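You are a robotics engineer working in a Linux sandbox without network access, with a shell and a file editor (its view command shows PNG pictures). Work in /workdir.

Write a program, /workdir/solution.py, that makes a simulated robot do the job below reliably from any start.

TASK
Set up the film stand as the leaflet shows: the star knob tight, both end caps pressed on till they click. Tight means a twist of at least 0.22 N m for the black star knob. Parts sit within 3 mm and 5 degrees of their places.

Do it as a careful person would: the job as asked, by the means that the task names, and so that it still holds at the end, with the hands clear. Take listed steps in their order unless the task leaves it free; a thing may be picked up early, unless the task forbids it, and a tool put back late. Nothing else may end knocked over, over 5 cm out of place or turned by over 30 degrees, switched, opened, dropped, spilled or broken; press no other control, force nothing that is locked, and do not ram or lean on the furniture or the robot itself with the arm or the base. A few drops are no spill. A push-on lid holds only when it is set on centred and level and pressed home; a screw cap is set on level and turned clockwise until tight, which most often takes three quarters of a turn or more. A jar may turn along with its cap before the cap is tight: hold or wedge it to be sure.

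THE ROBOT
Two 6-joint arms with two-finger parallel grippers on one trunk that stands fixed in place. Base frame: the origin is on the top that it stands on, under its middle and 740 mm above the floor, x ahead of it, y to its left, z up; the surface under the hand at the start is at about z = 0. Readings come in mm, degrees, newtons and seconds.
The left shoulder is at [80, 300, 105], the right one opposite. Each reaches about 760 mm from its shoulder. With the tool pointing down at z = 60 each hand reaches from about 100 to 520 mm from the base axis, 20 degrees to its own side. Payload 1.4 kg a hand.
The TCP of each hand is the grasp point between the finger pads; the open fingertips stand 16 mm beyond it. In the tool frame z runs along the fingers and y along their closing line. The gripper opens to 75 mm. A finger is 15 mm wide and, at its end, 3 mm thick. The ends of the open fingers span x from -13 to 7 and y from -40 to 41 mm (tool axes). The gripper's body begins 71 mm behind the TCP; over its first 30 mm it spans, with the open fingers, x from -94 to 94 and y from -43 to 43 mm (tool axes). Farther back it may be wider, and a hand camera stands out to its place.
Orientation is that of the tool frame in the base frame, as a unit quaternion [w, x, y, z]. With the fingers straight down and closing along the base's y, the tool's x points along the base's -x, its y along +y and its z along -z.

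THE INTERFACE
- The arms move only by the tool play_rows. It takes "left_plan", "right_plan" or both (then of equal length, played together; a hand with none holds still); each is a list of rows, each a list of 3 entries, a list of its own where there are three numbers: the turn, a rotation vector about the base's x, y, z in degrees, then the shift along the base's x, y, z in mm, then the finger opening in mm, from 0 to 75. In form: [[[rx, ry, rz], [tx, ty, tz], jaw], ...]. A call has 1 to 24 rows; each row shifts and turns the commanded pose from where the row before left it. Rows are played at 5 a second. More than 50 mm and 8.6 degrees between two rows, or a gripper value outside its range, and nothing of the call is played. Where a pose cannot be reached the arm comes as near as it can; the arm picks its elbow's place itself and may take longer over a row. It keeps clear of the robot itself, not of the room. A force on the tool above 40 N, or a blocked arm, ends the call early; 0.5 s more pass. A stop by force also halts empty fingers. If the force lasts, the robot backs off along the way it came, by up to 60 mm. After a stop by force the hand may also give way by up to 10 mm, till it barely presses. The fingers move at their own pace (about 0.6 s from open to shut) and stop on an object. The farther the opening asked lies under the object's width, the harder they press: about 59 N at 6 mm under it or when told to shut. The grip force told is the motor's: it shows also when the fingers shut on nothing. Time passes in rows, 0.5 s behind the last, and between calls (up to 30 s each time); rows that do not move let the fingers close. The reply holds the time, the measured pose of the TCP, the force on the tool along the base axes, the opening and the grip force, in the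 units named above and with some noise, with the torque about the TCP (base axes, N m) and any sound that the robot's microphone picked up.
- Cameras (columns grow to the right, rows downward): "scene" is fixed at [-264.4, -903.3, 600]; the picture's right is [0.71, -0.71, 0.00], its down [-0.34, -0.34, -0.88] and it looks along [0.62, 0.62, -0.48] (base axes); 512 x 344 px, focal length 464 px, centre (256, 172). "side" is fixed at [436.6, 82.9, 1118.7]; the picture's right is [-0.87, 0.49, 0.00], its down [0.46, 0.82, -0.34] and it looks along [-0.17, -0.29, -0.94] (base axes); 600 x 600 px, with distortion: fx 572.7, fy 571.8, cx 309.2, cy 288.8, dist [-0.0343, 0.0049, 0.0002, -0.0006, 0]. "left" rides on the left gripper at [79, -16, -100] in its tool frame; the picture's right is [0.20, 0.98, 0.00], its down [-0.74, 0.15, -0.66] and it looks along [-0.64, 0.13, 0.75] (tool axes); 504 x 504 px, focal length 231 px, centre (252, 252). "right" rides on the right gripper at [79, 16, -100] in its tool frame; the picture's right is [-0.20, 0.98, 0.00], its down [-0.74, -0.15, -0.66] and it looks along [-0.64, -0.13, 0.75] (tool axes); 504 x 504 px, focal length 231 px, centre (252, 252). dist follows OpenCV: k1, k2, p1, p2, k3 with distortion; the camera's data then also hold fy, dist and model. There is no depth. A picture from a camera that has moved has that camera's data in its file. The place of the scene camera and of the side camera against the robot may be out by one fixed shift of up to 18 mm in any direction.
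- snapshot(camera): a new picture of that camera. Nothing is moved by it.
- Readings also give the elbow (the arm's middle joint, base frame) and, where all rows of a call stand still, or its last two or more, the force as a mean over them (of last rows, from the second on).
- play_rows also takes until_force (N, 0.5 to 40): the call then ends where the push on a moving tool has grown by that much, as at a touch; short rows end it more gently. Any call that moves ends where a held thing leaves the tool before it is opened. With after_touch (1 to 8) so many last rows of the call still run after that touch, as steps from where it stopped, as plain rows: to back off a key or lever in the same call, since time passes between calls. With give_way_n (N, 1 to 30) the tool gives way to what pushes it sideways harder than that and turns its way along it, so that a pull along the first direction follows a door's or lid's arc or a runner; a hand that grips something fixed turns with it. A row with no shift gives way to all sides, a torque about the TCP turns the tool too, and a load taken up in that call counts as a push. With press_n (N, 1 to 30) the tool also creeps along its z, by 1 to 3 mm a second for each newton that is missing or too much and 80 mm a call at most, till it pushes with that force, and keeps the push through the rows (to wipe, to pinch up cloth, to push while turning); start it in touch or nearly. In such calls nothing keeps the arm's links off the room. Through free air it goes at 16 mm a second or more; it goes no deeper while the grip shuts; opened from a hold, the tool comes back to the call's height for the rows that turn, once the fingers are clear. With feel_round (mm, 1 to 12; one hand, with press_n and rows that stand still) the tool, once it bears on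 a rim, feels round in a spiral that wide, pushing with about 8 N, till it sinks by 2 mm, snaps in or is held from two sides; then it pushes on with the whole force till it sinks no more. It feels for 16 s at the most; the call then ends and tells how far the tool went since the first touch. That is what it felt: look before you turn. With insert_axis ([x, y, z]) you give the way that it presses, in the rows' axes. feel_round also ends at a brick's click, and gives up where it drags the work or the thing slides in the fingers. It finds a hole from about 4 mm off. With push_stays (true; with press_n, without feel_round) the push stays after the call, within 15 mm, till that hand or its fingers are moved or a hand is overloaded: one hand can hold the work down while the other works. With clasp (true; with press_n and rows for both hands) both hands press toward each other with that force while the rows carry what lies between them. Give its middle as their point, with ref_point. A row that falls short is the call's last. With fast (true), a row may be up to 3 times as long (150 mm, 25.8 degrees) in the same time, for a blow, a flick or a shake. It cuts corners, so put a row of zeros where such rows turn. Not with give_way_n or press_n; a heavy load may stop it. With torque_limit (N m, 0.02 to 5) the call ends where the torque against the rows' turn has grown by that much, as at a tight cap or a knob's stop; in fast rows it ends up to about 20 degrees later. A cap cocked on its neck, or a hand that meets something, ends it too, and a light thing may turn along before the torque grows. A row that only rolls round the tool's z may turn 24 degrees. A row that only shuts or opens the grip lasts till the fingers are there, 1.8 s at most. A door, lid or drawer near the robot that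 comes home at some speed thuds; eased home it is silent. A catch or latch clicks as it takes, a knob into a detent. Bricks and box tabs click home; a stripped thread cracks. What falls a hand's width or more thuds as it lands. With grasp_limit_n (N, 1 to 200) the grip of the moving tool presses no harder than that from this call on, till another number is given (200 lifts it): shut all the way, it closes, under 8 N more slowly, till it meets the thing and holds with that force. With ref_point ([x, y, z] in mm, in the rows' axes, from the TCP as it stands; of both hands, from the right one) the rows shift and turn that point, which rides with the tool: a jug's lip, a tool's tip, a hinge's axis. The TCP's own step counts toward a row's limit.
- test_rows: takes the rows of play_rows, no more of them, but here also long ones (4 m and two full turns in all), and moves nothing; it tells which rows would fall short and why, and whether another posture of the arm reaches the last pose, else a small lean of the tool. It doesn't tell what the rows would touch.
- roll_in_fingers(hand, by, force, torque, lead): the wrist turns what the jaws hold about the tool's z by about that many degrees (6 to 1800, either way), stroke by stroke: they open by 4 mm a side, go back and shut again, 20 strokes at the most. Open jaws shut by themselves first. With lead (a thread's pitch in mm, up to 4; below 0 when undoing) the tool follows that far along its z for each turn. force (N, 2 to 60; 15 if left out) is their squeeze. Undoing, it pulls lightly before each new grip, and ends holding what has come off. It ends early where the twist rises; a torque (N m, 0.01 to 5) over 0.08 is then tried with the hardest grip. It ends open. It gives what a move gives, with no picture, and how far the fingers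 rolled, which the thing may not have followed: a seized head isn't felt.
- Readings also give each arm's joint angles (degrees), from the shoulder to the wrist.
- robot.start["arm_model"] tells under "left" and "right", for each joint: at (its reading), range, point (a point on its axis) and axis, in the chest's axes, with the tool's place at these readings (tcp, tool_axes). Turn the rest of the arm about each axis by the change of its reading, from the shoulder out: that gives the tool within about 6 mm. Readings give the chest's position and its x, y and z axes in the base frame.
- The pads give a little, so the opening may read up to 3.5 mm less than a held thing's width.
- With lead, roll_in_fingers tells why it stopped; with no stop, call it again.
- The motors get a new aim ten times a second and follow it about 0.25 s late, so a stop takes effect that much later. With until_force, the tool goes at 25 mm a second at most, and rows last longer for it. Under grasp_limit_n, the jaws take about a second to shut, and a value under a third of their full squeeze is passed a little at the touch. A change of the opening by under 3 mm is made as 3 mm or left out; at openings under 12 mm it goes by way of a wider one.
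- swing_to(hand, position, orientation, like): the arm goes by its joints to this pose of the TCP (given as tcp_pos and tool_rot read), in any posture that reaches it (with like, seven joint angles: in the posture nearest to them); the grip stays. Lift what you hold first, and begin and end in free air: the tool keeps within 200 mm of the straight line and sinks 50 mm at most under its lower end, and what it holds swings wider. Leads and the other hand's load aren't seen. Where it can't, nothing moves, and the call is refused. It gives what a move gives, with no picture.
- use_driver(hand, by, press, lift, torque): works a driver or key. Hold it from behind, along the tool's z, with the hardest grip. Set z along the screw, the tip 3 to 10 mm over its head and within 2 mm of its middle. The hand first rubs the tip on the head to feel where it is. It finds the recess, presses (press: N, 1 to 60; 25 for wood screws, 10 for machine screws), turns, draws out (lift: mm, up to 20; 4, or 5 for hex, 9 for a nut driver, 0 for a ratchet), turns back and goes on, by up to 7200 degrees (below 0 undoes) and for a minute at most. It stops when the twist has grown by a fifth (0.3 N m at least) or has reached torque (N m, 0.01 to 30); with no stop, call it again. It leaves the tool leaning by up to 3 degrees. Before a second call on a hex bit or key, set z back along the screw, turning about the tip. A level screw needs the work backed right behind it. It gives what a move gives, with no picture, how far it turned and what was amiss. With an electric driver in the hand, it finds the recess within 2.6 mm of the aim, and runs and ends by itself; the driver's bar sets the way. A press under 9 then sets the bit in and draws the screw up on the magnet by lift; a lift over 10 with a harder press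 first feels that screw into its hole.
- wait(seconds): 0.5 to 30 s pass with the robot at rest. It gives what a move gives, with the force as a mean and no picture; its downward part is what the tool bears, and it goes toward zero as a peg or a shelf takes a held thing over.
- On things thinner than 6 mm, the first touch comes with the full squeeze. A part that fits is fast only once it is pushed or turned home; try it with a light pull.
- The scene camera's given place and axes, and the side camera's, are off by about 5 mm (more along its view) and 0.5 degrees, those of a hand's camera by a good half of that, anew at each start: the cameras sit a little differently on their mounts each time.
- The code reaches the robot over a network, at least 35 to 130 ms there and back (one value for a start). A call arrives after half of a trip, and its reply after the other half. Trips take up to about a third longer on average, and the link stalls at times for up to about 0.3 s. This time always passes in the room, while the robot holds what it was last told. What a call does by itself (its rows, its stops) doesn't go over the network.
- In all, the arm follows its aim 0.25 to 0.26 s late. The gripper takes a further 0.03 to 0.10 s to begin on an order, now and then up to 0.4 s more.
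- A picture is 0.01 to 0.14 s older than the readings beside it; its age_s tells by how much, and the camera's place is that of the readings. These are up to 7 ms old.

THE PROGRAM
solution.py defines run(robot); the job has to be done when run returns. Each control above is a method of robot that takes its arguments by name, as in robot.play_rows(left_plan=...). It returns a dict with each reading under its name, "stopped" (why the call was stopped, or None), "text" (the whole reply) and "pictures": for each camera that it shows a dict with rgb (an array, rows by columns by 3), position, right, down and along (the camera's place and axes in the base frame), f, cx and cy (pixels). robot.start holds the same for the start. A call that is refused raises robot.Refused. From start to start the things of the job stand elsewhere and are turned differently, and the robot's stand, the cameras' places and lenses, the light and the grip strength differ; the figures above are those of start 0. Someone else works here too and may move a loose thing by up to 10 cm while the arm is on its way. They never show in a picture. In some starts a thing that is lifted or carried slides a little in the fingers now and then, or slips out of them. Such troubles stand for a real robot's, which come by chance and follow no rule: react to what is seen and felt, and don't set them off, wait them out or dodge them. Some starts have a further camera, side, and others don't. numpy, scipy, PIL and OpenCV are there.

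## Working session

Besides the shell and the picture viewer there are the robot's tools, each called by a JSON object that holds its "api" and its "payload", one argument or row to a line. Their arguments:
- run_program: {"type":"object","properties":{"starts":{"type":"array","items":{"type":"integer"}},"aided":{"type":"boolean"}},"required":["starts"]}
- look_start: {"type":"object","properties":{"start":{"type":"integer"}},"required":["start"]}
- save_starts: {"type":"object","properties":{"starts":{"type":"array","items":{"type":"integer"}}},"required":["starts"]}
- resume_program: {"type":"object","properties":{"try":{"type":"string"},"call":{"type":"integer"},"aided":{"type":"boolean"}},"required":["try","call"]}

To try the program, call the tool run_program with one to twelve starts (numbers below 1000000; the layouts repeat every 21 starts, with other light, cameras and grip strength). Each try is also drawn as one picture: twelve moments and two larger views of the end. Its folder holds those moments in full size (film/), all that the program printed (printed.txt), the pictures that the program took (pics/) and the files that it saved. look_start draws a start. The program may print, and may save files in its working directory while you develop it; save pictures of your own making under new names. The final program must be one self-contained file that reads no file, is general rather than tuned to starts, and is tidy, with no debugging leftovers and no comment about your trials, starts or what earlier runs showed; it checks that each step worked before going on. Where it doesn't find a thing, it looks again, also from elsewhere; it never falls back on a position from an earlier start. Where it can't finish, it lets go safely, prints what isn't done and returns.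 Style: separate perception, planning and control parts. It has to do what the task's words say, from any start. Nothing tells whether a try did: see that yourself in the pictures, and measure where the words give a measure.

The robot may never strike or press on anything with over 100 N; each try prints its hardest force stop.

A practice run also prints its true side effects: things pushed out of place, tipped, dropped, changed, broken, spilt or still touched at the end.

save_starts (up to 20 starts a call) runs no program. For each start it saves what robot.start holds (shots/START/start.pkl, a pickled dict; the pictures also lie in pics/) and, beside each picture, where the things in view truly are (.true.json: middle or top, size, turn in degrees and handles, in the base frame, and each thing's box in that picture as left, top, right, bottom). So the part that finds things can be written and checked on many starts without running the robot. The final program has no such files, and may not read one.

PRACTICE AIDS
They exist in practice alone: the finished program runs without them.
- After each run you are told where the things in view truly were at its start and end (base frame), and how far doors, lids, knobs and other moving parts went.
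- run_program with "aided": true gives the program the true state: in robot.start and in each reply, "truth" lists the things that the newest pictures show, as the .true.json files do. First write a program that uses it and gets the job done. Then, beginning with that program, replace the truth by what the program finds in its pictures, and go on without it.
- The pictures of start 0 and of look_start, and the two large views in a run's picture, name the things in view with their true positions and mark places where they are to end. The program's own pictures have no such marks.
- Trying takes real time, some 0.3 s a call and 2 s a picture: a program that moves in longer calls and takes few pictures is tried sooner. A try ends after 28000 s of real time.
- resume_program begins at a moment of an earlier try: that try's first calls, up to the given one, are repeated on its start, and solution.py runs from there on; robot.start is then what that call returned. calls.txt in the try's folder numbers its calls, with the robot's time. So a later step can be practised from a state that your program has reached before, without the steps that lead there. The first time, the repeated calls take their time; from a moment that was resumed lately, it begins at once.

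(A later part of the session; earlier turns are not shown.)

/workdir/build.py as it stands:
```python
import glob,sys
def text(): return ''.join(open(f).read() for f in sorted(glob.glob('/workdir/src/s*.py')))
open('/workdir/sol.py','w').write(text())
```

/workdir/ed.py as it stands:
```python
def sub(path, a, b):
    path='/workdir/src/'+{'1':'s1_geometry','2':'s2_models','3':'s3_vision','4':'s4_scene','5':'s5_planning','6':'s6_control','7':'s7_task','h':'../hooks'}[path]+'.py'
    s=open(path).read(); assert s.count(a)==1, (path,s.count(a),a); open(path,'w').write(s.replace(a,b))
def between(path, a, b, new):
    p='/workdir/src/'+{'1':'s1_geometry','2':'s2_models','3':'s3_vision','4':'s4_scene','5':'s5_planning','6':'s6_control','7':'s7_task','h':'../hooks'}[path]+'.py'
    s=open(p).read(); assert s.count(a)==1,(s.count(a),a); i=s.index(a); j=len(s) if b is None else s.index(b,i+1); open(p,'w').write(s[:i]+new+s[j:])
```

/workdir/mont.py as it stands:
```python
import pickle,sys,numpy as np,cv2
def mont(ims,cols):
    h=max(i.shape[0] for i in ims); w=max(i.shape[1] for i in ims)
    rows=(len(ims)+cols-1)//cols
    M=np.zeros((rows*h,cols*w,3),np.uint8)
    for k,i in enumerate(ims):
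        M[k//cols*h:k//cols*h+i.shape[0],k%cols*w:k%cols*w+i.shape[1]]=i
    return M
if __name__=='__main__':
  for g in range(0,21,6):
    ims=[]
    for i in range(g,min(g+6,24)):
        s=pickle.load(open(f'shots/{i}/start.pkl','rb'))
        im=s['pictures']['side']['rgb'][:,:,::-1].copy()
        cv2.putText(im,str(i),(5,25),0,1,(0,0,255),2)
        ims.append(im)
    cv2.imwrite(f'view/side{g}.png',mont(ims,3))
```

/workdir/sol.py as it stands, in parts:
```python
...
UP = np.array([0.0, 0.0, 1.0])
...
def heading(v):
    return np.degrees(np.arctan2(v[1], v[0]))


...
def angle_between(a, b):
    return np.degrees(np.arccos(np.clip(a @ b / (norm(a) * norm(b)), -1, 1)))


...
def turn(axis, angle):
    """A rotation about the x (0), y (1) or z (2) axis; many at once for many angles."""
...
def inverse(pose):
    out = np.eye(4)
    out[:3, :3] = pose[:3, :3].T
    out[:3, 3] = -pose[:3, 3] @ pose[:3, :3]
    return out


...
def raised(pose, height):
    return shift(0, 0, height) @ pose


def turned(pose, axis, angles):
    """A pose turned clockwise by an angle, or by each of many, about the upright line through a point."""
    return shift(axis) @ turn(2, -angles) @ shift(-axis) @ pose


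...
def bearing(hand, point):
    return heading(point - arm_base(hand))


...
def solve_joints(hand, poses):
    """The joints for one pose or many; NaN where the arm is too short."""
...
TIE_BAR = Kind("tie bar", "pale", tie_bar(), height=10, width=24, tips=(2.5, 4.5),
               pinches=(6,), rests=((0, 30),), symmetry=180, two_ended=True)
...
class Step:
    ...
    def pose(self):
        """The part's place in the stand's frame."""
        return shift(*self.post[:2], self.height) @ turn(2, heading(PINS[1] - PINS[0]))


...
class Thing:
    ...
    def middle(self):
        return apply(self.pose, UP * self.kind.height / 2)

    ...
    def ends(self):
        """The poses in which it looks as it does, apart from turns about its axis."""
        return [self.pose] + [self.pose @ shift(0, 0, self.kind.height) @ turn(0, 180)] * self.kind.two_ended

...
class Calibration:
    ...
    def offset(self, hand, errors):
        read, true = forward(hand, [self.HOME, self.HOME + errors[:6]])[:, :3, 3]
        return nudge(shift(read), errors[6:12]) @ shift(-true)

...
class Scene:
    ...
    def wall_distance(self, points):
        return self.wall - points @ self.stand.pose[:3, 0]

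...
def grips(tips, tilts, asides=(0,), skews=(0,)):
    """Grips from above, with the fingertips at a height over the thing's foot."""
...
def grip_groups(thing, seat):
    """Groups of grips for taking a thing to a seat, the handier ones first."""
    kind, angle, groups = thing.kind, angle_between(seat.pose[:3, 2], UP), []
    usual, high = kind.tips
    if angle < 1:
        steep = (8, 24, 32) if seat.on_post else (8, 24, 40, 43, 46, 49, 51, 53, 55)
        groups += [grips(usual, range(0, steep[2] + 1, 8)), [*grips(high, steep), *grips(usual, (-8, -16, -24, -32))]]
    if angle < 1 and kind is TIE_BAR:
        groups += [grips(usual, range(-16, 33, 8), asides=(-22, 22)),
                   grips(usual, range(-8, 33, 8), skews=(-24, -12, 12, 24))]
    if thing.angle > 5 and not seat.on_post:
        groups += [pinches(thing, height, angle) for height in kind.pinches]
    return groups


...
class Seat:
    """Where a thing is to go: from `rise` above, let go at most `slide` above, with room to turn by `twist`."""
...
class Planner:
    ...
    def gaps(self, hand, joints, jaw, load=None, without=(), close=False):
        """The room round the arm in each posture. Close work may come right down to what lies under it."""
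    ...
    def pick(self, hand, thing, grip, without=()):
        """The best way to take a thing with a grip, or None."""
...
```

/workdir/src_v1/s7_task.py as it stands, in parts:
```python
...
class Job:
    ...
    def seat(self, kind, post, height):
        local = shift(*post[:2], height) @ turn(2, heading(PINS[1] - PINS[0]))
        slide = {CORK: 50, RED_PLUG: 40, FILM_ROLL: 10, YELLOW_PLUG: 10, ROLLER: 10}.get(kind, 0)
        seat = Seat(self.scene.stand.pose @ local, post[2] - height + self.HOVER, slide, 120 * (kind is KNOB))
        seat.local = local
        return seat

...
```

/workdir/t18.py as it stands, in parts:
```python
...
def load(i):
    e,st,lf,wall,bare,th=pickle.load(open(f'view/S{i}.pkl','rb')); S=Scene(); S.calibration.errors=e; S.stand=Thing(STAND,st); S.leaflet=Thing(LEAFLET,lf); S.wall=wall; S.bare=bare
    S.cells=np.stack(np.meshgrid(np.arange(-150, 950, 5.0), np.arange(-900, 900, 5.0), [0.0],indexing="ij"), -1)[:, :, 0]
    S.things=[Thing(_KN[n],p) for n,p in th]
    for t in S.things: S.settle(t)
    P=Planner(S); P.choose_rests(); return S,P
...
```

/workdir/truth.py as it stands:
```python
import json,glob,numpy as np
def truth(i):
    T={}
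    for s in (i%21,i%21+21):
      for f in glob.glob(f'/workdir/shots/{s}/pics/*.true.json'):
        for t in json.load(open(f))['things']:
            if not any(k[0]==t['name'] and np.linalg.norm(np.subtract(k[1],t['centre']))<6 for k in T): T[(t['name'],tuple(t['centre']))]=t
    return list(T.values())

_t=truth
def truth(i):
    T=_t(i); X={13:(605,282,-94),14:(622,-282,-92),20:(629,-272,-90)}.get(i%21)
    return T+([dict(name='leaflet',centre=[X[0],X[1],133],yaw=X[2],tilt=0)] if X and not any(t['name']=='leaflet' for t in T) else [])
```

```bash
cd /workdir; sleep 100; cat o1 o2 | tail -n 25 | cut -c1-200; cat hooks.py; cat t18.py; cat off.py; cat all.sh
```

```text
0  | err [ 2. -2. -0.] max 5 57s
1 yel:0.60,dz0 | err [-1.  0. -0.] max 2 48s
2  | err [ 1.  1. -0.] max 5 43s
3  | err [ 1. -3. -0.] max 4 54s
4  | err [ 0.  1. -0.] max 2 66s
5  | err [ 1.  1. -0.] max 3 38s
6  | err [ 1. -2. -0.] max 4 70s
7  | err [ 1.  3. -0.] max 5 30s
8  | err [ 0.  1. -0.] max 3 33s
9 roll:0.62,dz0 | err [-0.  2. -0.] max 5 62s
   second: ['white guide roller']
10  | err [ 2. -2. -0.] max 5 135s
11  | err [-0. -0. -0.] max 2 50s
12  | err [ 0.  1. -0.] max 4 40s
   second: ['white guide roller']
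13  | err [ 0.  2. -0.] max 5 155s
14 bar:0.53,dz0 | err [ 2.  1. -0.] max 4 52s
15  | err [ 0. -1. -0.] max 3 47s
16  | err [ 1.  4. -0.] max 5 37s
17  | err [ 1. -0. -0.] max 4 44s
18  | err [ 2.  2. -0.] max 5 45s
19  | err [-0.  1. -0.] max 3 42s
20  | err [ 1. -1. -0.] max 3 65s


# ---- development hooks
import pickle as _pk, time as _t, traceback as _tb
np.set_printoptions(suppress=True, precision=2, linewidth=200)
_F = None; _PICS = []; _R = {}
def L(*a):
    print(f"[{_R.get('n',0)} {_R.get('t',0):.0f}s]", *a, file=_F, flush=True)
class _Robot:
    def __init__(s, r): s.r, s.start, s.Refused = r, r.start, r.Refused; _R['n'] = 0
    def __getattr__(s, n):
        def f(**k):
            r = getattr(s.r, n)(**k); _R['n'] += 1; _R['t'] = r.get('time_s', _R.get('t', 0))
            if 'truth' in r: _R['truth'] = r['truth']
            if n == 'play_rows':
                h = 'left' if 'left_plan' in k else 'right'; rows = k[h + '_plan']
                odd = [l[:150] for l in r['text'].split('\n') if not l.startswith(('time_s', 'left_', 'right_', 'chest', 'truth')) and 'joints allow' not in l]
                o = {a: b for a, b in k.items() if 'plan' not in a and a != 'insert_axis'}
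                if odd or o or _R.get('v'): L('ODD' if odd else '  ', h[0], len(rows), np.sum([x[1] for x in rows], 0).round(1), o, r[h + '_tcp_pos'], 'F', r[h + '_ft_force'], 'M', r[h + '_moment'], 'w', r[h + '_gripper_width'], odd)
            return r
        return f
def _wrap(cls, name, after):
    old = getattr(cls, name)
    def f(self, *a, **k):
        r = old(self, *a, **k); after(self, r, *a, **k); return r
    setattr(cls, name, f)
def _keep(tag, picture, view, thing_kind, pose, fit=None):
    same = next((d['jpg'] for d in _PICS[-14:] if d['id'] == id(picture) and (d['joints'] == picture.joints).all()), None)
    _PICS.append(dict(n=_R.get('n', 0), id=id(picture), tag=tag, hand=picture.hand, jpg=cv2.imencode('.png', picture.rgb)[1] if same is None else same, f=picture.focal, c=picture.centre, joints=picture.joints, jaw=picture.jaw, camera=view, kind=thing_kind.name, pose=pose))
def _obs(S, r, p, t, *a, **k):
    _keep('obs', p, S.calibration.camera(p), t.kind, r.pose if r else t.pose, r)
    if S.wall: L('obs', t.kind.name, r and f's{r.support:.2f} sh{r.share:.2f} {r.pose[:3, 3].round(1)}', t.place.round(1))
_wrap(Scene, 'observe', _obs)
def _sl(S, r, p, kind, pose):
    T = S.calibration.tool(p.hand, p.joints); _keep('load', p, S.calibration.camera(p), kind, r.pose if r else T @ pose)
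    if r: L('load', kind.name, f's{r.support:.2f} sh{r.share:.2f}', 'shift', difference(inverse(T) @ r.pose, pose).round(1), 'at', apply(inverse(S.stand.pose), r.pose[:3, 3]))
    else: L('load NOT SEEN')
_wrap(Scene, 'see_load', _sl)
def _ck(S, r, p, t, cov, h=0):
    if cov[2, 2] > 4:
        _keep('check', p, S.calibration.camera(p), t.kind, r.pose if r else t.pose); L('seat', h, t.kind.name, r and f's{r.support:.2f} sh{r.share:.2f} n{r.count} {(r.pose[:3, 3] - t.place).round(1)}')
    elif r and r.share > .7 and (r.support < .5 or norm(r.pose[:3, 3] - t.place) > 4):
        _keep('review', p, S.calibration.camera(p), t.kind, r.pose); L('review', t.kind.name, f's{r.support:.2f} tint{r.tint:.2f} {(r.pose[:3, 3] - t.place).round(1)}')
_wrap(Scene, 'check', _ck)
_wrap(Scene, 'lose', lambda S, r, t, w: L('LOSE', t.kind.name, w))
def _fp(S, r, fresh, *a, **k):
    L('parts', len(S.things), [k.name for k in S.missing()], *(f'| {t.kind.name} {t.middle.round()} a{t.angle:.0f}{"!" * bool(t.askew)} q{t.quality:.2f} {_tr(t)}' for t in r if len(r) < 5))
    for t in r[:2]:
        for p in fresh[-2:]: _keep('found', p, S.calibration.camera(p), t.kind, t.pose)
def _tr(t):
    x = true_of(t.kind, t.middle); return f"TRUE {x['centre']} a{x['tilt']}" if x else ''
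_wrap(Scene, 'find_parts', _fp)
def _la(J, r, *a):
    if r: _keep('look', r, J.calibration.camera(r), STAND, J.scene.stand.pose); L('look', r.hand, r.joints.round())
_wrap(Job, 'look', _la)
_oi = Job.inspect
def _insp(J, t): save_state(J, 'inspect', kind=t.kind.name, index=J.scene.things.index(t)); _oi(J, t); save_state(J, 'inspected', truth=true_of(t.kind, t.middle), kind=t.kind.name)
Job.inspect = _insp
_wrap(Planner, 'next_transfer', lambda P, r, t, s=None: L('PLAN', r and f'{r.thing.kind.name} {r.thing.place} {r.hand} tilt {angle_between(r.place.pose[:3, 2], -UP):.0f} cost {r.cost:.1f} lift {r.place.away[2]:.0f}/{r.seat.rise:.0f} back {norm(r.pick.away[:2]):.0f} skew {r.grip.skew} from {r.thing.angle:.0f}deg/tool {angle_between(r.pick.pose[:3, 2], -UP):.0f}' + ('' if r.seat is s else f' PARK {r.seat.pose[:3, 3]} at {angle_between(r.seat.pose[:3, 2], UP):.0f}deg')))
_wrap(Arm, 'grip', lambda A, r, jaw, **k: jaw == 0 and L('grip', A.width))
_wrap(Job, 'sunk', lambda J, r, a, s, seated: L('sunk', round(r, 1), difference(a.tool, seated)[:2]))
_si = Setback.__init__
Setback.__init__ = lambda s, *a: (_si(s, *a), L('SETBACK', *a))[0]
_KN = {k.name: k for k in LOOSE_KINDS + (STAND, LEAFLET)}
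def save_state(J, tag, **extra):
    S = J.scene; C = S.calibration
    T = [S.stand, S.leaflet] + S.things + [a.load.thing for a in J.arms.values() if a.load]
    T += [t for t in C.things if t not in T]
    d = dict(T=[(t.kind.name, t.pose, t.quality, t.fitted, t.stay, t.askew) for t in T], n=len(S.things), tracked=[T.index(t) for t in C.things], cov=C.cov, errors=C.errors, traces=S.traces,
             tones=S.tones, wall=S.wall, bare=np.packbits(S.bare), arms={h: (a.mount, a.jaw, a.load and (T.index(a.load.thing), a.load.pose, a.load.width), a.reading, a.width, {k: a.lens[k] for k in ('f', 'cx', 'cy')}) for h, a in J.arms.items()}, extra=extra)
    _pk.dump(d, open(f"state{_R['n']}.pkl", 'wb')); L('STATE', tag)
def load_state(robot, path, n=None):
    import glob; d = _pk.load(open(glob.glob(path)[0], 'rb')); init = Arm.__init__
    def fake(a, robot, hand, cal):
        a.robot, a.hand, a.calibration, a.clicked = robot, hand, cal, False; a.mount, a.jaw, a.load, a.reading, a.width, a.lens = d['arms'][hand]
        a.lens['rgb'] = np.zeros((504, 504, 3), np.uint8); a.joints = solve_joints(hand, a.reading)
        if robot.start and 'left_tcp_pos' in robot.start: a.read(robot.start)
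    Arm.__init__ = fake; J = Job(robot); Arm.__init__ = init; S = J.scene; C = S.calibration
    T = [Thing(_KN[n], *x) for n, *x in d['T']]; S.stand, S.leaflet, S.things = T[0], T[1], T[2:2 + d['n']]
    C.things, C.cov, C.errors = [T[i] for i in d['tracked']], d['cov'], d['errors']; S.tones, S.wall, S.traces = d['tones'], d['wall'], d['traces']
    if len(C.errors['left']) == 15:
        C.errors = {h: np.insert(e, [9] * 3, 0) for h, e in C.errors.items()}; at = [9] * 3 + [24] * 3; C.cov = np.insert(np.insert(C.cov, at, 0, 0), at, 0, 1)
    S.cells = np.stack(np.meshgrid(np.arange(-150, 950, 5.0), np.arange(-900, 900, 5.0), [0.0], indexing="ij"), -1)[:, :, 0]
    S.bare = np.unpackbits(d['bare'])[:S.cells[..., 0].size].reshape(S.cells.shape[:2]).astype(bool)
    for a in J.arms.values():
        if a.load: a.load = Load(T[a.load[0]], a.load[1], a.width)
    J.planner.choose_rests()
    _R['n'] = n or int(path.split('state')[-1][:-4])
    return J, d['extra']
def go_on(robot, path):
    J, _ = load_state(robot, path); k = sum(t.fitted for t in J.scene.things)
    for step in STEPS[k:]: J.insist(step)
    J.withdraw()
_wrap(Job, 'survey', lambda J, r: save_state(J, 'survey'))
_wrap(Job, 'fit', lambda J, r, s: save_state(J, 'fitted ' + s.kind.name))
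_wrap(Job, 'take', lambda J, r, w: save_state(J, 'taken ' + w.thing.kind.name))
_wrap(Job, 'recover', lambda J, r: save_state(J, 'recovered'))
_run = run
def run(robot):
    global _F
    _F = open('log.txt', 'w'); t = _t.time(); _PICS.clear()
    try: _run(_Robot(robot))
    except Exception: L(_tb.format_exc()); print(_tb.format_exc()[-150:])
    _pk.dump(_PICS, open('pics.pkl', 'wb')); L('real', _t.time() - t); _F.close()
# ---- deliberate drops for testing the recovery
_rng = np.random.default_rng(1)
def inject(choose):
    """choose(kind) -> fraction of the carry at which to open the fingers, or None"""
    send, above = Arm.send, Job.carry
    def go_above(J, arm, option):
        _R['drop'] = choose(arm.load.thing.kind)
        _R['goal'] = (shift(option.away) @ option.pose)[:3, 3]
        try: above(J, arm, option)
        finally: _R['drop'] = None
    def f(arm, rows, **o):
        if _R.get('drop') and arm.load:
            at = arm.tool[:3, 3] + np.cumsum([r[1] for r in rows], 0); near = np.flatnonzero(norm((at - _R['goal'])[:, :2]) < _R['drop'])
            if len(near):
                k = min(max(near[0] - 1, 0), 17); _R['drop'] = None; L('DROP', arm.load.thing.kind.name, at[k].round())
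                rows = rows[:k] + [[a, b, min(75, arm.width + 22)] for a, b, _ in (rows[k:] + [[[0, 0, 0], [0, 0, 0], 0]] * 3)[:3]] + [[[0, 0, 0], [0, 0, 0], 0]] * 4
        send(arm, rows, **o)
    Arm.send, Job.carry = f, go_above
def true_of(kind, where):
    T = [t for t in _R.get('truth') or [] if t['name'] == kind.name]
    return min(T, key=lambda t: norm(np.subtract(t['centre'], where)[:2]), default=None)
from off import *
import time, itertools
L=lambda *a:None
def load(i):
    e,st,lf,wall,bare,th=pickle.load(open(f'view/S{i}.pkl','rb')); S=Scene(); S.calibration.errors=e; S.stand=Thing(STAND,st); S.leaflet=Thing(LEAFLET,lf); S.wall=wall; S.bare=bare
    S.cells=np.stack(np.meshgrid(np.arange(-150, 950, 5.0), np.arange(-900, 900, 5.0), [0.0],indexing="ij"), -1)[:, :, 0]
    S.things=[Thing(_KN[n],p) for n,p in th]
    for t in S.things: S.settle(t)
    P=Planner(S); P.choose_rests(); return S,P
import off; off.L=L; _KN=off._KN
def plan(S,P,steps=STEPS):
    o=''; at=dict(P.rests)
    for step in steps:
        se=Seat(S.stand.pose@step.pose,step.depth+11,step.slide,120*(step.kind is KNOB),True)
        for _ in range(8):
            T=[t for t in S.things if t.kind is step.kind and not t.fitted]
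            if not T: o+=' none'; break
            w=P.precaution() or P.next_transfer(T,se)
            if not w: o+=f' FAIL({step.kind.name})'; T[0].pose=se.pose; T[0].fitted=True; break
            t=w.thing; h=w.hand; C=S.calibration
            a=C.joints(h,shift(w.pick.away)@w.pick.pose,-1); b=C.joints(h,shift(w.place.away)@w.place.pose,-1)
            r1=P.route(h,at[h],a,t.kind.opening); S.things.remove(t)
            r2=P.route(h,a,b,t.kind.width,Load(t,inverse(w.grip.pose),0)); S.things.append(t)
            at=dict(P.rests); at[h]=b
            nm={'white guide roller':'rlr'}.get(t.kind.name,t.kind.name.split()[-1][:3])
            o+=f' {nm}{"" if w.seat is se else ">"}{h[0]}{angle_between(w.place.pose[:3,2],-UP)*(1 if w.place.pose[2,0]<1e-3 else -1):.0f}'+(f':{w.cost:.0f}' if w.cost>11 else '')+('b' if w.pick.away[0] else '')+('' if r1 and r2 else f' NOROUTE{int(not r1)}{int(not r2)}')
            t.pose=w.seat.pose; t.stay=True; (w.seat is se or S.settle(t)); o+=f's{w.grip.skew}' if w.grip.skew else ''
            if w.seat is se: t.fitted=True; break
    return o
if __name__=='__main__':
  for i in map(int,sys.argv[1:]):
    S,P=load(i); t0=time.time(); print(i,[int(r[0]) for r in P.rests.values()],plan(S,P),f'{time.time()-t0:.0f}s',flush=True)
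# offline helpers with hooks: load states and pictures
import build, sys, glob, pickle, io
src=open('/workdir/sol.py').read()+open('/workdir/hooks.py').read()
exec(compile(src,'sol+hooks','exec'),globals())
_F=sys.stdout
from mont import mont
class Fake: start=None; Refused=Exception
def state(run,n): return load_state(Fake(),f'/workdir/runs/{run}*/state{n}.pkl')
def pics(run): return pickle.load(open(glob.glob(f'/workdir/runs/{run}*/pics.pkl')[0],'rb'))
def pic(run,n):
    d=next(d for d in pics(run) if d['n']==n)
    return Picture(d['hand'],dict(rgb=cv2.imdecode(d['jpg'],1),f=d['f'],cx=d['c'][0]+.5,cy=d['c'][1]+.5),d['joints'],d['jaw'])
def draw(view,items,pad=14,size=600,whole=False):
    os_=[Outline(view,s,p,most=300) for s,p in items]; px=np.vstack([o.pixels for o in os_])
    if len(px)==0 or whole: lo,hi=np.zeros(2,int),np.array([503,503])
    else: lo=np.maximum(px.min(0)-pad,0).astype(int); hi=np.minimum(px.max(0)+pad,503).astype(int)
    k=size/max(hi-lo)
    c=cv2.resize((255*(view.picture.rgb[lo[1]:hi[1],lo[0]:hi[0],::-1]/255.)**.75).astype(np.uint8),None,fx=k,fy=k,interpolation=cv2.INTER_CUBIC)
    for o in os_:
        for p,ou in zip(o.pixels,o.outer): cv2.circle(c,tuple((((p-lo+.5)*k-.5)*16).astype(int).tolist()),14,(255,0,255) if ou else (255,255,0),-1,cv2.LINE_AA,4)
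    return c
KN=_KN
export OMP_NUM_THREADS=1 OPENBLAS_NUM_THREADS=1; python build.py; (python -W ignore $1 0 1 2 3 4 5 6 7 8 9 10 > o1 2>&1 & sleep 1; python -W ignore $1 11 12 13 14 15 16 17 18 19 20 >o2 2>&1; wait); cat o1 o2
```

```bash
cd /workdir
timeout 570 bash all.sh t18.py
```

```text
0 [0, 0]  disr8 plur32 rolr16 plur8 rinr32 knor16 rlrr8 rlrr8 barr8 capr8 capr8 37s
1 [0, 0]  disl8 plul8 roll16 plul8 rinl32 knol8 rlrl8 rlrl16 barl8 capl8 capr16 34s
2 [50, 0]  rlr>l0 disl8 plul8 rol>l40 roll16 plul8 rinl16 knol8 rlrl8 rlrl8 barl8 capr24 capr-16 58s
3 [0, -60]  disr8 plur8 roll32 plur8 rinr8 knor32 rlrr8 rlr>r40 rlrr16 barr8 capr8 capr8 39s
4 [0, 0]  disl16 plul16 roll16 plul24 rinl32 knol24 rlrl16 rlrr16 barl8 capl8 capr16 29s
5 [0, 0]  rlr>l8 disl16 plul16 rol>l40:12 roll16 plul24 rinl16 knol24 rlrl8 rlrl16 barl8 capl8 capl8 42s
6 [0, 0]  disr16 plur8 rolr8 plur8 rinr24 knor8 rlrr8 rlrr16 barr8 capr8 capr0 20s
7 [0, 0]  disl-16 plul24 roll8 plul8 rinl8 knol32b rlrl8 rlrl8 barl0 capl8 capl8 43s
8 [0, 0]  disl8 plul24 roll8 plul16 rin>l49:14 rinl16 knol24:13b rlrl8 rlrl8 barl8 capl8 capl8 65s
9 [0, 0]  disl8 plul16 roll8 plu>l40 plul8 rinl8 knol8 rlrl8 rlrl8 barr32 capl8 capr16 49s
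10 [0, 0]  disr8 plur8 rolr8 plur8 rinr16 knor16 rlrr32b rlr>r42 rlr>r53:13 rlrr24 barr8 capr8 capr8 89s
11 [0, 0]  disl8 plul8 roll8 plul16 rinl8 knol32 rlrl8 rlrl16 barl8 capl16 cap>l40:14 capl8 77s
12 [0, 0]  disl8 plul8 roll16 plul16 rinl16 kno>r0 knol16 rlrl8 rlrr16 barl8 capl8 capl8 35s
13 [0, 0]  disl8 plul8 roll16 plul8 rinl16 knol8 rlrl32 rlr>l53:16 rlrl16 barl32b capl8 capl16 44s
14 [0, 0]  disr24 plur32 rolr24 plur8 rinr8 knor8 rlrr8 rlrr8 FAIL(tie bar) capr8 capr8 105s
15 [0, 0]  disl8 plul16 roll24 plul16 rinl32b kno>r32 knol8 rlrl16 rlrl16 barl8 capl8 capr16 32s
16 [0, 0]  disl16 plul32:13b roll16 plul16 rinl16 kno>r8 knol8 rlrl16 rlrl16 barl8 capl8 capl8 34s
17 [0, 0]  rlr>r8 disr8 plur0 rolr8 plur8 rinr8 knor32 rlrr8 rlrr16 barr0 capr8 cap>r46:14 capr8 52s
18 [0, 0]  disl8 plul8 roll8 plul8 rinl8 knol32 rlrl8 rlrl24 barl8 capl8 capl8 26s
19 [0, 0]  rlr>l8 disl16 plu>l53:25b plul16 roll16 plu>l40:15b plul16 rinl16 knol32:12b rlrl8 rlrl16 barr32 capl8 capl8 48s
20 [0, 0]  disr8 plur8 rolr32b plur8 rinr16 knor16 rlrr16 rlrr16 barr8 capr8 capr8 28s
```

```bash
cd /workdir; cat > t40.py <<'E'
from t18 import *
from truth import *
S,P=load(14)
for t in S.things: print(t.kind.name,t.middle.round(),round(heading(t.pose[:,0])),t.askew,round(t.angle,1))
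print(S.stand.pose.round(2))
for t in truth(14): print(t['name'],t['centre'],t.get('turn'),t.get('tilt'))
E
python -W ignore t40.py; ls shots/14/pics; ls runs | grep -w -e '.*start14'
```

```text
green end cap [392. -99.   8.] 151 False 0.0
cork brake disc [443.  47.   5.] 163 False 0.0
green end cap [ 246. -446.    8.] -81 False 0.0
white guide roller [ 377. -311.   49.] 131 False 0.0
steel pressure ring [287. -93.   5.] 125 False 0.0
white guide roller [ 460. -162.   38.] 158 False 0.0
yellow core plug [ 147. -103.   15.] 133 False 0.0
red core plug [430. 145.  15.] 165 False 0.0
black film roll [232. 113.  30.] -22 False 0.0
roller holder [ 421. -484.   20.] 90 False 0.0
black star knob [ 396. -595.   12.] -41 False 0.0
tie bar [ 524. -666.    5.] -100 False 0.0
[[   1.     -0.     -0.    371.53]
 [   0.      1.     -0.   -253.98]
 [   0.      0.      1.     -0.  ]
 [   0.      0.      0.      1.  ]]
cork brake disc [442.0, 46.0, 5.0] None 0
red core plug [429.0, 146.0, 15.0] None 0
black film roll [231.0, 114.0, 30.0] None 0
yellow core plug [146.0, -104.0, 15.0] None 0
steel pressure ring [284.0, -95.0, 5.0] None 0
white guide roller [458.0, -163.0, 38.0] None 0
white guide roller [376.0, -312.0, 50.0] None 0
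tie bar [522.0, -667.0, 5.0] None 0
black star knob [393.0, -595.0, 12.0] None 0
green end cap [390.0, -101.0, 8.0] None 0
green end cap [244.0, -446.0, 8.0] None 0
roller holder [420.0, -485.0, 20.0] None 0
leaflet [622, -282, 133] None 0
000_left.json
000_left.png
000_left.true.json
000_right.json
000_right.png
000_right.true.json
000_scene.json
000_scene.png
000_scene.true.json
000_side.json
000_side.png
000_side.true.json
005_start14
011_start14
```

```bash
cd /workdir; cat > t40.py <<'E'
from t18 import *
S,P=load(14)
t=[t for t in S.things if t.kind is TIE_BAR][0]
print(S.wall, S.wall_distance(t.middle), bearing('right',t.middle), S.calibration.errors['right'].round(2))
for gi,g in enumerate(grip_groups(t,Seat(np.eye(4)))):
  for grip in g:
    o=[]
    for e in t.ends[:1]:
      for a in (0,180):
        p=turned((e@turn(2,a)@grip.pose),t.middle,grip.skew)
        j=solve_joints('right',inverse(S.calibration.offset('right',S.calibration.errors['right']))@p)-S.calibration.errors['right'][:6]
        j2=solve_joints('right',inverse(S.calibration.offset('right',S.calibration.errors['right']))@raised(p,50))-S.calibration.errors['right'][:6]
        if np.isfinite(j).all(): o.append(f'{j.round()} {j2.round()} gap {P.gaps("right",j[None],41,without=[t],close=True).round(1)}')
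    if o: print(gi,round(angle_between(grip.pose[:3,2],-UP)),grip.skew,grip.pose[:3,3].round(),*o,bool(P.pick('right',t,grip)))
E
python -W ignore t40.py; grep -n "PLAN tie" runs/*start14/log.txt
```

```text
789.8109768573124 266.44582988926675 -38.275567903559484 [ 0.18  0.67 -1.31  1.5   0.08  1.2  -0.07  1.11  1.93  0.05 -0.69  0.   -0.73 -1.1  -0.23 -0.02 -0.42 -0.05]
1 51 0 [-10.   0.  19.] [-28.  70.  26.  62. -48. -63.] [-28.  nan  nan  nan -48. -63.] gap [-3.3] False
1 53 0 [-10.   0.  19.] [-28.  68.  33.  57. -50. -63.] [-28.  nan  nan  nan -50. -63.] gap [-9.1] False
1 55 0 [-10.   0.  19.] [-27.  66.  37.  53. -52. -62.] [-27.  nan  nan  nan -52. -62.] gap [-14.8] Falsegrep: runs/*start14/log.txt: No such file or directory
```

```bash
cd /workdir; grep -n -A14 "^def grip_groups" src_v2/s5*.py; cat > t40.py <<'E'
from t18 import *
S,P=load(14)
t=[t for t in S.things if t.kind is TIE_BAR][0]
for aside in (0,22,30):
 for skew in (-48,-36,-24,-12,0,12,24,36,48):
  o=[]
  for tilt in (24,32,40,43,46,49,51,53):
    for g in grips(2.5,(tilt,),asides=(aside,-aside),skews=(skew,)):
        p=P.pick('right',t,g)
        if p: o.append(f'{tilt}:{p.cost:.0f}')
  print(aside,skew,o)
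E
python -W ignore t40.py
```

```text
0 -48 ['32:6', '32:6', '40:2', '40:2', '43:4', '43:4']
0 -36 ['32:6', '32:6', '40:2', '40:2', '43:4', '43:4']
0 -24 ['40:2', '40:2', '43:3', '43:3', '46:3', '46:3']
0 -12 ['40:10', '40:10', '46:3', '46:3']
0 0 []
0 12 []
0 24 []
0 36 []
0 48 []
22 -48 ['32:3', '40:1', '43:3']
22 -36 ['32:2', '40:2', '40:2', '43:2', '43:6', '46:2']
22 -24 ['32:6', '40:6', '40:2', '43:2', '43:3', '46:2', '46:6']
22 -12 ['46:6']
22 0 []
22 12 []
22 24 []
22 36 []
22 48 []
30 -48 ['24:6', '32:4', '40:2', '43:3', '46:5']
30 -36 ['32:1', '40:6', '40:2', '43:2', '43:6', '46:2']
30 -24 ['32:6', '40:7', '40:2', '43:6', '43:3', '46:2', '46:4']
30 -12 ['46:7']
30 0 []
30 12 []
30 24 []
30 36 []
30 48 []
```

```bash
cd /workdir; cat > e3.py <<'E'
from ed import *
sub('5','''    if angle < 1:
        steep = (8, 24, 32) if seat.on_post else (8, 24, 40, 43, 46, 49, 51, 53, 55)
        groups +=''','''    steep = (8, 24, 32) if seat.on_post else (8, 24, 40, 43, 46, 49, 51, 53, 55)
    if angle < 1:
        groups +=''')
sub('5','''grips(usual, range(-8, 33, 8), skews=(-24, -12, 12, 24))]''','''grips(usual, (-8, 16, *steep[:5]), skews=(-36, -24, -12, 12, 24, 36))]''')
E
python e3.py; python build.py; python -W ignore t18.py 14; ls runs | tr '\n' ' '; cat x1.py; cat mk.sh lg.sh pv.py
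```

```text
14 [0, 0]  disr24 plur32 rolr24 plur8 rinr8 knor8 rlrr8 rlrr8 barr32:15bs-36 capr8 capr8 24s
002_start1 004_start0 005_start13 005_start14 005_start20 005_start35 006_start0 006_start13 007_start13 008_start13 009_start5 010_start0 010_start1 010_start10 010_start2 010_start3 010_start4 010_start5 010_start6 010_start7 010_start8 010_start9 011_start11 011_start12 011_start13 011_start14 011_start15 011_start16 011_start17 011_start18 011_start19 011_start20 012_start0 013_start0 014_start0 015_start0 016_start15 016_start4 017_start0 018_start0 019_start0 020_start0 021_start0 022_start0 023_start0 024_start0 025_start0 026_start0 026_start15 027_start21 027_start22 027_start23 027_start24 027_start25 027_start26 028_start25 029_start25 030_start25 031_start25 032_start22 033_start10 033_start12 033_start13 033_start19 033_start7 033_start9 034_start0 034_start18 034_start4 034_start6 035_start41 035_start43 035_start44 035_start45 035_start47 035_start50 036_start0 037_start41 def run(robot):
    J, _ = load_state(robot, '/workdir/runs/035_start41/state100.pkl'); a = J.arms['right']; S = J.scene; P = J.planner
    seat = Seat(S.stand.pose @ STEPS[2].pose, 105, 10, 0, 32); pl = P.place('right', a.load.thing, inverse(a.load.pose), seat); g = P.above('right', pl)
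    L(a.reading[:3, 3], forward('right', g)[:3, 3]); J.find_load(a, a.picture())
    send = a.robot.play_rows
    for k in range(3):
        try: J.travel(a, g)
        except Setback: pass
        L(a.reading[:3, 3], a.joints, g); r = robot.wait(seconds=1); L(r['text'].replace('\n', ' | ')[300:900]); a.read(r); J.find_load(a, a.picture())
cd /workdir; python build.py; cat sol.py $1 hooks.py > solution.py; python -c "import solution"
cut -c1-${2:-200} $(ls -d /workdir/runs/$1*/ | head -1)log.txt | grep -v "^  *File\|^    [a-z~^]\|^  *[~^]"
# python pv.py RUN size n[tagletter][w] ...   (w = whole picture)
from off import *
KN={k.name:k for k in LOOSE_KINDS+(STAND,)}
def dpic(d): return Picture(d['hand'],dict(rgb=cv2.imdecode(d['jpg'],1),f=d['f'],cx=d['c'][0]+.5,cy=d['c'][1]+.5),d['joints'],d['jaw'])
def dview(d):
    p=dpic(d); tool=d['camera']@inverse(CAMERA_MOUNT[d['hand']])
    return View(p,d['camera'],vec(.155,.02),[(fingers(round(d['jaw'])),tool,1.5),(palm(round(d['jaw'])),tool,2)])
if __name__=='__main__':
    ims=[]; size=int(sys.argv[2]); last=None
    for a in sys.argv[3:]:
        run=sys.argv[1]
        if ':' in a: run,a=a.split(':')
        if run!=last: P=pics(run); last=run
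        w=a.endswith('w'); a=a.rstrip('w')
        ds=[d for d in P if a in (f"{d['n']}",f"{d['n']}{d['tag'][0]}")]
        for d in ds[-1:]:
            im=draw(dview(d),[(KN[d['kind']].shape,d['pose'])],size=size,whole=w,pad=25); cv2.putText(im,f"{d['n']}",(2,12),0,.45,(0,0,255),1); ims.append(im)
    cv2.imwrite('view/a.png',mont(ims,max(1,1500//size)))
```

```bash
cd /workdir; bash mk.sh
```

```text
(no output)
```

{"api": "run_program", "payload": {
  "starts": [56,52,55,65,71,61],
  "aided": true
}}

```text
start 56: the program ran to its end; ended at 756 s after 451 calls; force stops 0; side effects: none; picture: runs/038_start56/film.png
truly, at the start (base frame, mm): cork brake disc middle [442.0, 46.0, 5.0], turned 152.0 degrees; red core plug middle [429.0, 146.0, 15.0], turned 39.0 degrees; black film roll middle [231.0, 114.0, 30.0], turned 87.0 degrees; yellow core plug middle [146.0, -104.0, 15.0], turned -95.0 degrees; steel pressure ring middle [284.0, -95.0, 5.0], turned -143.0 degrees; white guide roller middle [458.0, -163.0, 38.0], turned 3.0 degrees; white guide roller middle [376.0, -312.0, 50.0], turned 154.0 degrees; tie bar middle [522.0, -667.0, 5.0], turned 80.0 degrees; black star knob middle [393.0, -595.0, 12.0], turned 19.0 degrees; green end cap middle [390.0, -101.0, 8.0], turned 38.0 degrees; green end cap middle [244.0, -446.0, 8.0], turned -37.0 degrees; roller holder middle [420.0, -485.0, 20.0], turned -90.0 degrees
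truly, at the end (base frame, mm): cork brake disc middle [370.0, -200.0, 17.0], turned 120.0 degrees; red core plug middle [369.0, -200.0, 37.0], turned 1.0 degrees; black film roll middle [369.0, -200.0, 62.0], turned 31.0 degrees; yellow core plug middle [370.0, -200.0, 87.0], turned -134.0 degrees; steel pressure ring middle [371.0, -200.0, 107.0], turned -175.0 degrees; white guide roller middle [350.0, -285.0, 50.0], turned -34.0 degrees; white guide roller middle [390.0, -329.0, 50.0], turned -147.0 degrees; tie bar middle [370.0, -307.0, 92.0], turned 132.0 degrees; black star knob middle [370.0, -200.0, 124.0], turned 104.0 degrees; green end cap middle [350.0, -285.0, 106.0], turned 3.0 degrees; green end cap middle [390.0, -330.0, 106.0], turned -1.0 degrees; roller holder middle [420.0, -485.0, 20.0], turned -90.0 degrees; leaflet middle [622.0, -282.0, 133.0], turned -92.0 degrees
Setback: the cork brake disc is not where it was.
Setback: the tie bar has slid in the fingers.

start 52: the program ran to its end; ended at 950 s after 450 calls; force stops 0; side effects: none; picture: runs/038_start52/film.png
truly, at the start (base frame, mm): cork brake disc middle [234.0, -355.0, 5.0], turned -84.0 degrees; red core plug middle [106.0, 68.0, 15.0], turned -79.0 degrees; black film roll middle [279.0, -7.0, 30.0], turned 137.0 degrees; yellow core plug middle [82.0, -82.0, 15.0], turned 162.0 degrees; steel pressure ring middle [371.0, 68.0, 5.0], turned 123.0 degrees; white guide roller middle [257.0, -227.0, 11.0], turned -45.0 degrees; white guide roller middle [639.0, -408.0, 38.0], turned 73.0 degrees; tie bar middle [460.0, -433.0, 5.0], turned -159.0 degrees; black star knob middle [531.0, -468.0, 12.0], turned -38.0 degrees; green end cap middle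 [386.0, -406.0, 8.0], turned -13.0 degrees; green end cap middle [527.0, -376.0, 8.0], turned 124.0 degrees; roller holder middle [569.0, -329.0, 20.0], turned -45.0 degrees; leaflet middle [616.0, -106.0, 133.0], turned -41.0 degrees
truly, at the end (base frame, mm): cork brake disc middle [332.0, -163.0, 17.0], turned -10.0 degrees; red core plug middle [332.0, -162.0, 37.0], turned -118.0 degrees; black film roll middle [332.0, -162.0, 62.0], turned 110.0 degrees; yellow core plug middle [332.0, -162.0, 87.0], turned 180.0 degrees; steel pressure ring middle [332.0, -163.0, 107.0], turned 100.0 degrees; white guide roller middle [438.0, -240.0, 50.0], turned -158.0 degrees; white guide roller middle [378.0, -237.0, 50.0], turned 105.0 degrees; tie bar middle [408.0, -238.0, 92.0], turned 177.0 degrees; black star knob middle [332.0, -163.0, 124.0], turned 37.0 degrees; green end cap middle [378.0, -237.0, 106.0], turned 18.0 degrees; green end cap middle [438.0, -240.0, 106.0], turned 85.0 degrees
Setback: the red core plug is not where it was.
Setback: the white guide roller can't be taken as planned.
Setback: there is no way to bring the white guide roller to its place.

start 55: the program ran to its end; ended at 846 s after 496 calls; force stops 0; side effects: none; picture: runs/038_start55/film.png
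truly, at the start (base frame, mm): cork brake disc middle [227.0, 266.0, 5.0], turned 145.0 degrees; red core plug middle [330.0, 409.0, 15.0], turned -174.0 degrees; black film roll middle [352.0, 547.0, 30.0], turned 76.0 degrees; yellow core plug middle [234.0, 474.0, 15.0], turned 76.0 degrees; steel pressure ring middle [454.0, 564.0, 5.0], turned -147.0 degrees; white guide roller middle [350.0, -160.0, 38.0], turned 111.0 degrees; white guide roller middle [363.0, 10.0, 11.0], turned 109.0 degrees; tie bar middle [480.0, -89.0, 5.0], turned -9.0 degrees; black star knob middle [221.0, 141.0, 12.0], turned -62.0 degrees; green end cap middle [281.0, 141.0, 8.0], turned 96.0 degrees; green end cap middle [326.0, -43.0, 8.0], turned -72.0 degrees; roller holder middle [427.0, 33.0, 20.0], turned -72.0 degrees
truly, at the end (base frame, mm): cork brake disc middle [370.0, 300.0, 17.0], turned 122.0 degrees; red core plug middle [371.0, 300.0, 37.0], turned 132.0 degrees; black film roll middle [370.0, 301.0, 62.0], turned 117.0 degrees; yellow core plug middle [369.0, 300.0, 87.0], turned 27.0 degrees; steel pressure ring middle [370.0, 299.0, 107.0], turned 174.0 degrees; white guide roller middle [351.0, 215.0, 50.0], turned 149.0 degrees; white guide roller middle [390.0, 170.0, 50.0], turned -98.0 degrees; tie bar middle [370.0, 193.0, 92.0], turned -48.0 degrees; black star knob middle [370.0, 300.0, 124.0], turned 30.0 degrees; green end cap middle [390.0, 170.0, 106.0], turned 132.0 degrees; green end cap middle [350.0, 215.0, 106.0], turned -36.0 degrees; leaflet middle [605.0, 282.0, 133.0], turned -94.0 degrees; roller holder middle [427.0, 33.0, 20.0], turned -72.0 degrees
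Setback: the black film roll slipped out of the fingers.
Setback: the white guide roller does not sit well in the fingers.
Setback: the white guide roller slipped out of the fingers.
Setback: the green end cap slipped out of the fingers.

start 65: the program ran to its end; ended at 615 s after 230 calls; force stops 0; side effects: none; picture: runs/038_start65/film.png
truly, at the start (base frame, mm): cork brake disc middle [432.0, 309.0, 5.0], turned -12.0 degrees; red core plug middle [381.0, 420.0, 15.0], turned 63.0 degrees; black film roll middle [669.0, 431.0, 30.0], turned -75.0 degrees; yellow core plug middle [286.0, 287.0, 15.0], turned -15.0 degrees; steel pressure ring middle [481.0, 558.0, 5.0], turned -4.0 degrees; white guide roller middle [123.0, -3.0, 38.0], turned -147.0 degrees; white guide roller middle [384.0, 134.0, 50.0], turned 15.0 degrees; tie bar middle [139.0, 118.0, 5.0], turned 74.0 degrees; black star knob middle [52.0, -89.0, 12.0], turned 53.0 degrees; green end cap middle [356.0, -150.0, 8.0], turned -95.0 degrees; green end cap middle [289.0, -156.0, 8.0], turned -44.0 degrees; roller holder middle [237.0, -74.0, 20.0], turned -135.0 degrees; leaflet middle [560.0, 0.0, 133.0], turned -130.0 degrees
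truly, at the end (base frame, mm): cork brake disc middle [403.0, 163.0, 17.0], turned -32.0 degrees; red core plug middle [402.0, 163.0, 37.0], turned 24.0 degrees; black film roll middle [669.0, 431.0, 30.0], turned -75.0 degrees; yellow core plug middle [286.0, 287.0, 15.0], turned -15.0 degrees; steel pressure ring middle [481.0, 558.0, 5.0], turned -4.0 degrees; white guide roller middle [123.0, -3.0, 38.0], turned -147.0 degrees; white guide roller middle [167.0, 21.0, 38.0], turned 33.0 degrees; tie bar middle [139.0, 118.0, 5.0], turned 74.0 degrees; black star knob middle [52.0, -89.0, 12.0], turned 53.0 degrees; green end cap middle [356.0, -150.0, 8.0], turned -95.0 degrees; green end cap middle [289.0, -156.0, 8.0], turned -44.0 degrees; roller holder middle [237.0, -74.0, 20.0], turned -135.0 degrees
Setback: the white guide roller can't be taken as planned.
Can't finish: the black film roll was not found. Not fitted: black film roll, yellow core plug, steel pressure ring, black star knob, white guide roller, white guide roller, tie bar, green end cap, green end cap.

start 71: the program ran to its end; ended at 744 s after 384 calls; force stops 0; side effects: none; picture: runs/038_start71/film.png
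truly, at the start (base frame, mm): cork brake disc middle [497.0, 212.0, 5.0], turned -64.0 degrees; red core plug middle [551.0, 451.0, 15.0], turned -34.0 degrees; black film roll middle [269.0, 306.0, 30.0], turned 176.0 degrees; yellow core plug middle [469.0, 383.0, 15.0], turned -2.0 degrees; steel pressure ring middle [711.0, 321.0, 5.0], turned -166.0 degrees; white guide roller middle [264.0, -35.0, 38.0], turned -113.0 degrees; white guide roller middle [157.0, 218.0, 38.0], turned -58.0 degrees; tie bar middle [68.0, 141.0, 5.0], turned 152.0 degrees; black star knob middle [-2.0, -165.0, 12.0], turned 23.0 degrees; green end cap middle [222.0, 202.0, 8.0], turned -63.0 degrees; green end cap middle [120.0, 25.0, 8.0], turned -82.0 degrees; roller holder middle [166.0, -74.0, 20.0], turned -135.0 degrees; leaflet middle [488.0, -42.0, 133.0], turned -142.0 degrees
truly, at the end (base frame, mm): cork brake disc middle [332.0, 163.0, 17.0], turned -87.0 degrees; red core plug middle [332.0, 163.0, 37.0], turned -82.0 degrees; black film roll middle [331.0, 163.0, 62.0], turned 128.0 degrees; yellow core plug middle [332.0, 162.0, 87.0], turned -48.0 degrees; steel pressure ring middle [332.0, 162.0, 107.0], turned 68.0 degrees; white guide roller middle [259.0, 116.0, 50.0], turned -105.0 degrees; white guide roller middle [255.0, 56.0, 50.0], turned -113.0 degrees; tie bar middle [69.0, 143.0, 12.0], turned 162.0 degrees; black star knob middle [332.0, 163.0, 124.0], turned 0.0 degrees; green end cap middle [222.0, 202.0, 8.0], turned -63.0 degrees; green end cap middle [120.0, 25.0, 8.0], turned -82.0 degrees; roller holder middle [166.0, -74.0, 20.0], turned -135.0 degrees; leaflet middle [488.0, -42.0, 133.0], turned -142.0 degrees
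Setback: the left arm has no free way.
Setback: the left arm has no free way.
Setback: the tie bar slipped out of the fingers.
Can't finish: the tie bar was not found. Not fitted: tie bar, green end cap, green end cap.

start 61: the program ran to its end; ended at 952 s after 516 calls; force stops 0; side effects: none; picture: runs/038_start61/film.png
truly, at the start (base frame, mm): cork brake disc middle [499.0, 417.0, 5.0], turned 60.0 degrees; red core plug middle [751.0, 280.0, 15.0], turned 161.0 degrees; black film roll middle [515.0, 148.0, 30.0], turned -128.0 degrees; yellow core plug middle [674.0, 458.0, 15.0], turned -119.0 degrees; steel pressure ring middle [315.0, 296.0, 5.0], turned 43.0 degrees; white guide roller middle [403.0, 205.0, 50.0], turned -168.0 degrees; white guide roller middle [436.0, 55.0, 38.0], turned 135.0 degrees; tie bar middle [354.0, -167.0, 5.0], turned -143.0 degrees; black star knob middle [223.0, -186.0, 12.0], turned -170.0 degrees; green end cap middle [230.0, 132.0, 8.0], turned 3.0 degrees; green end cap middle [139.0, 76.0, 8.0], turned 113.0 degrees; roller holder middle [272.0, -39.0, 20.0], turned -135.0 degrees; leaflet middle [598.0, -8.0, 133.0], turned -138.0 degrees
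truly, at the end (base frame, mm): cork brake disc middle [439.0, 198.0, 17.0], turned 31.0 degrees; red core plug middle [438.0, 198.0, 37.0], turned 145.0 degrees; black film roll middle [438.0, 198.0, 62.0], turned -158.0 degrees; yellow core plug middle [438.0, 198.0, 87.0], turned -153.0 degrees; steel pressure ring middle [438.0, 198.0, 107.0], turned 25.0 degrees; white guide roller middle [363.0, 152.0, 50.0], turned 167.0 degrees; white guide roller middle [360.0, 92.0, 50.0], turned -65.0 degrees; tie bar middle [362.0, 122.0, 92.0], turned -94.0 degrees; black star knob middle [438.0, 198.0, 124.0], turned -82.0 degrees; green end cap middle [364.0, 152.0, 106.0], turned 13.0 degrees; green end cap middle [361.0, 92.0, 106.0], turned 151.0 degrees; roller holder middle [272.0, -39.0, 20.0], turned -135.0 degrees
Setback: there is no way to bring the red core plug to its place.
Setback: the red core plug slipped out of the fingers.
Setback: the white guide roller has slid in the fingers.
Setback: the white guide roller slipped out of the fingers.
```

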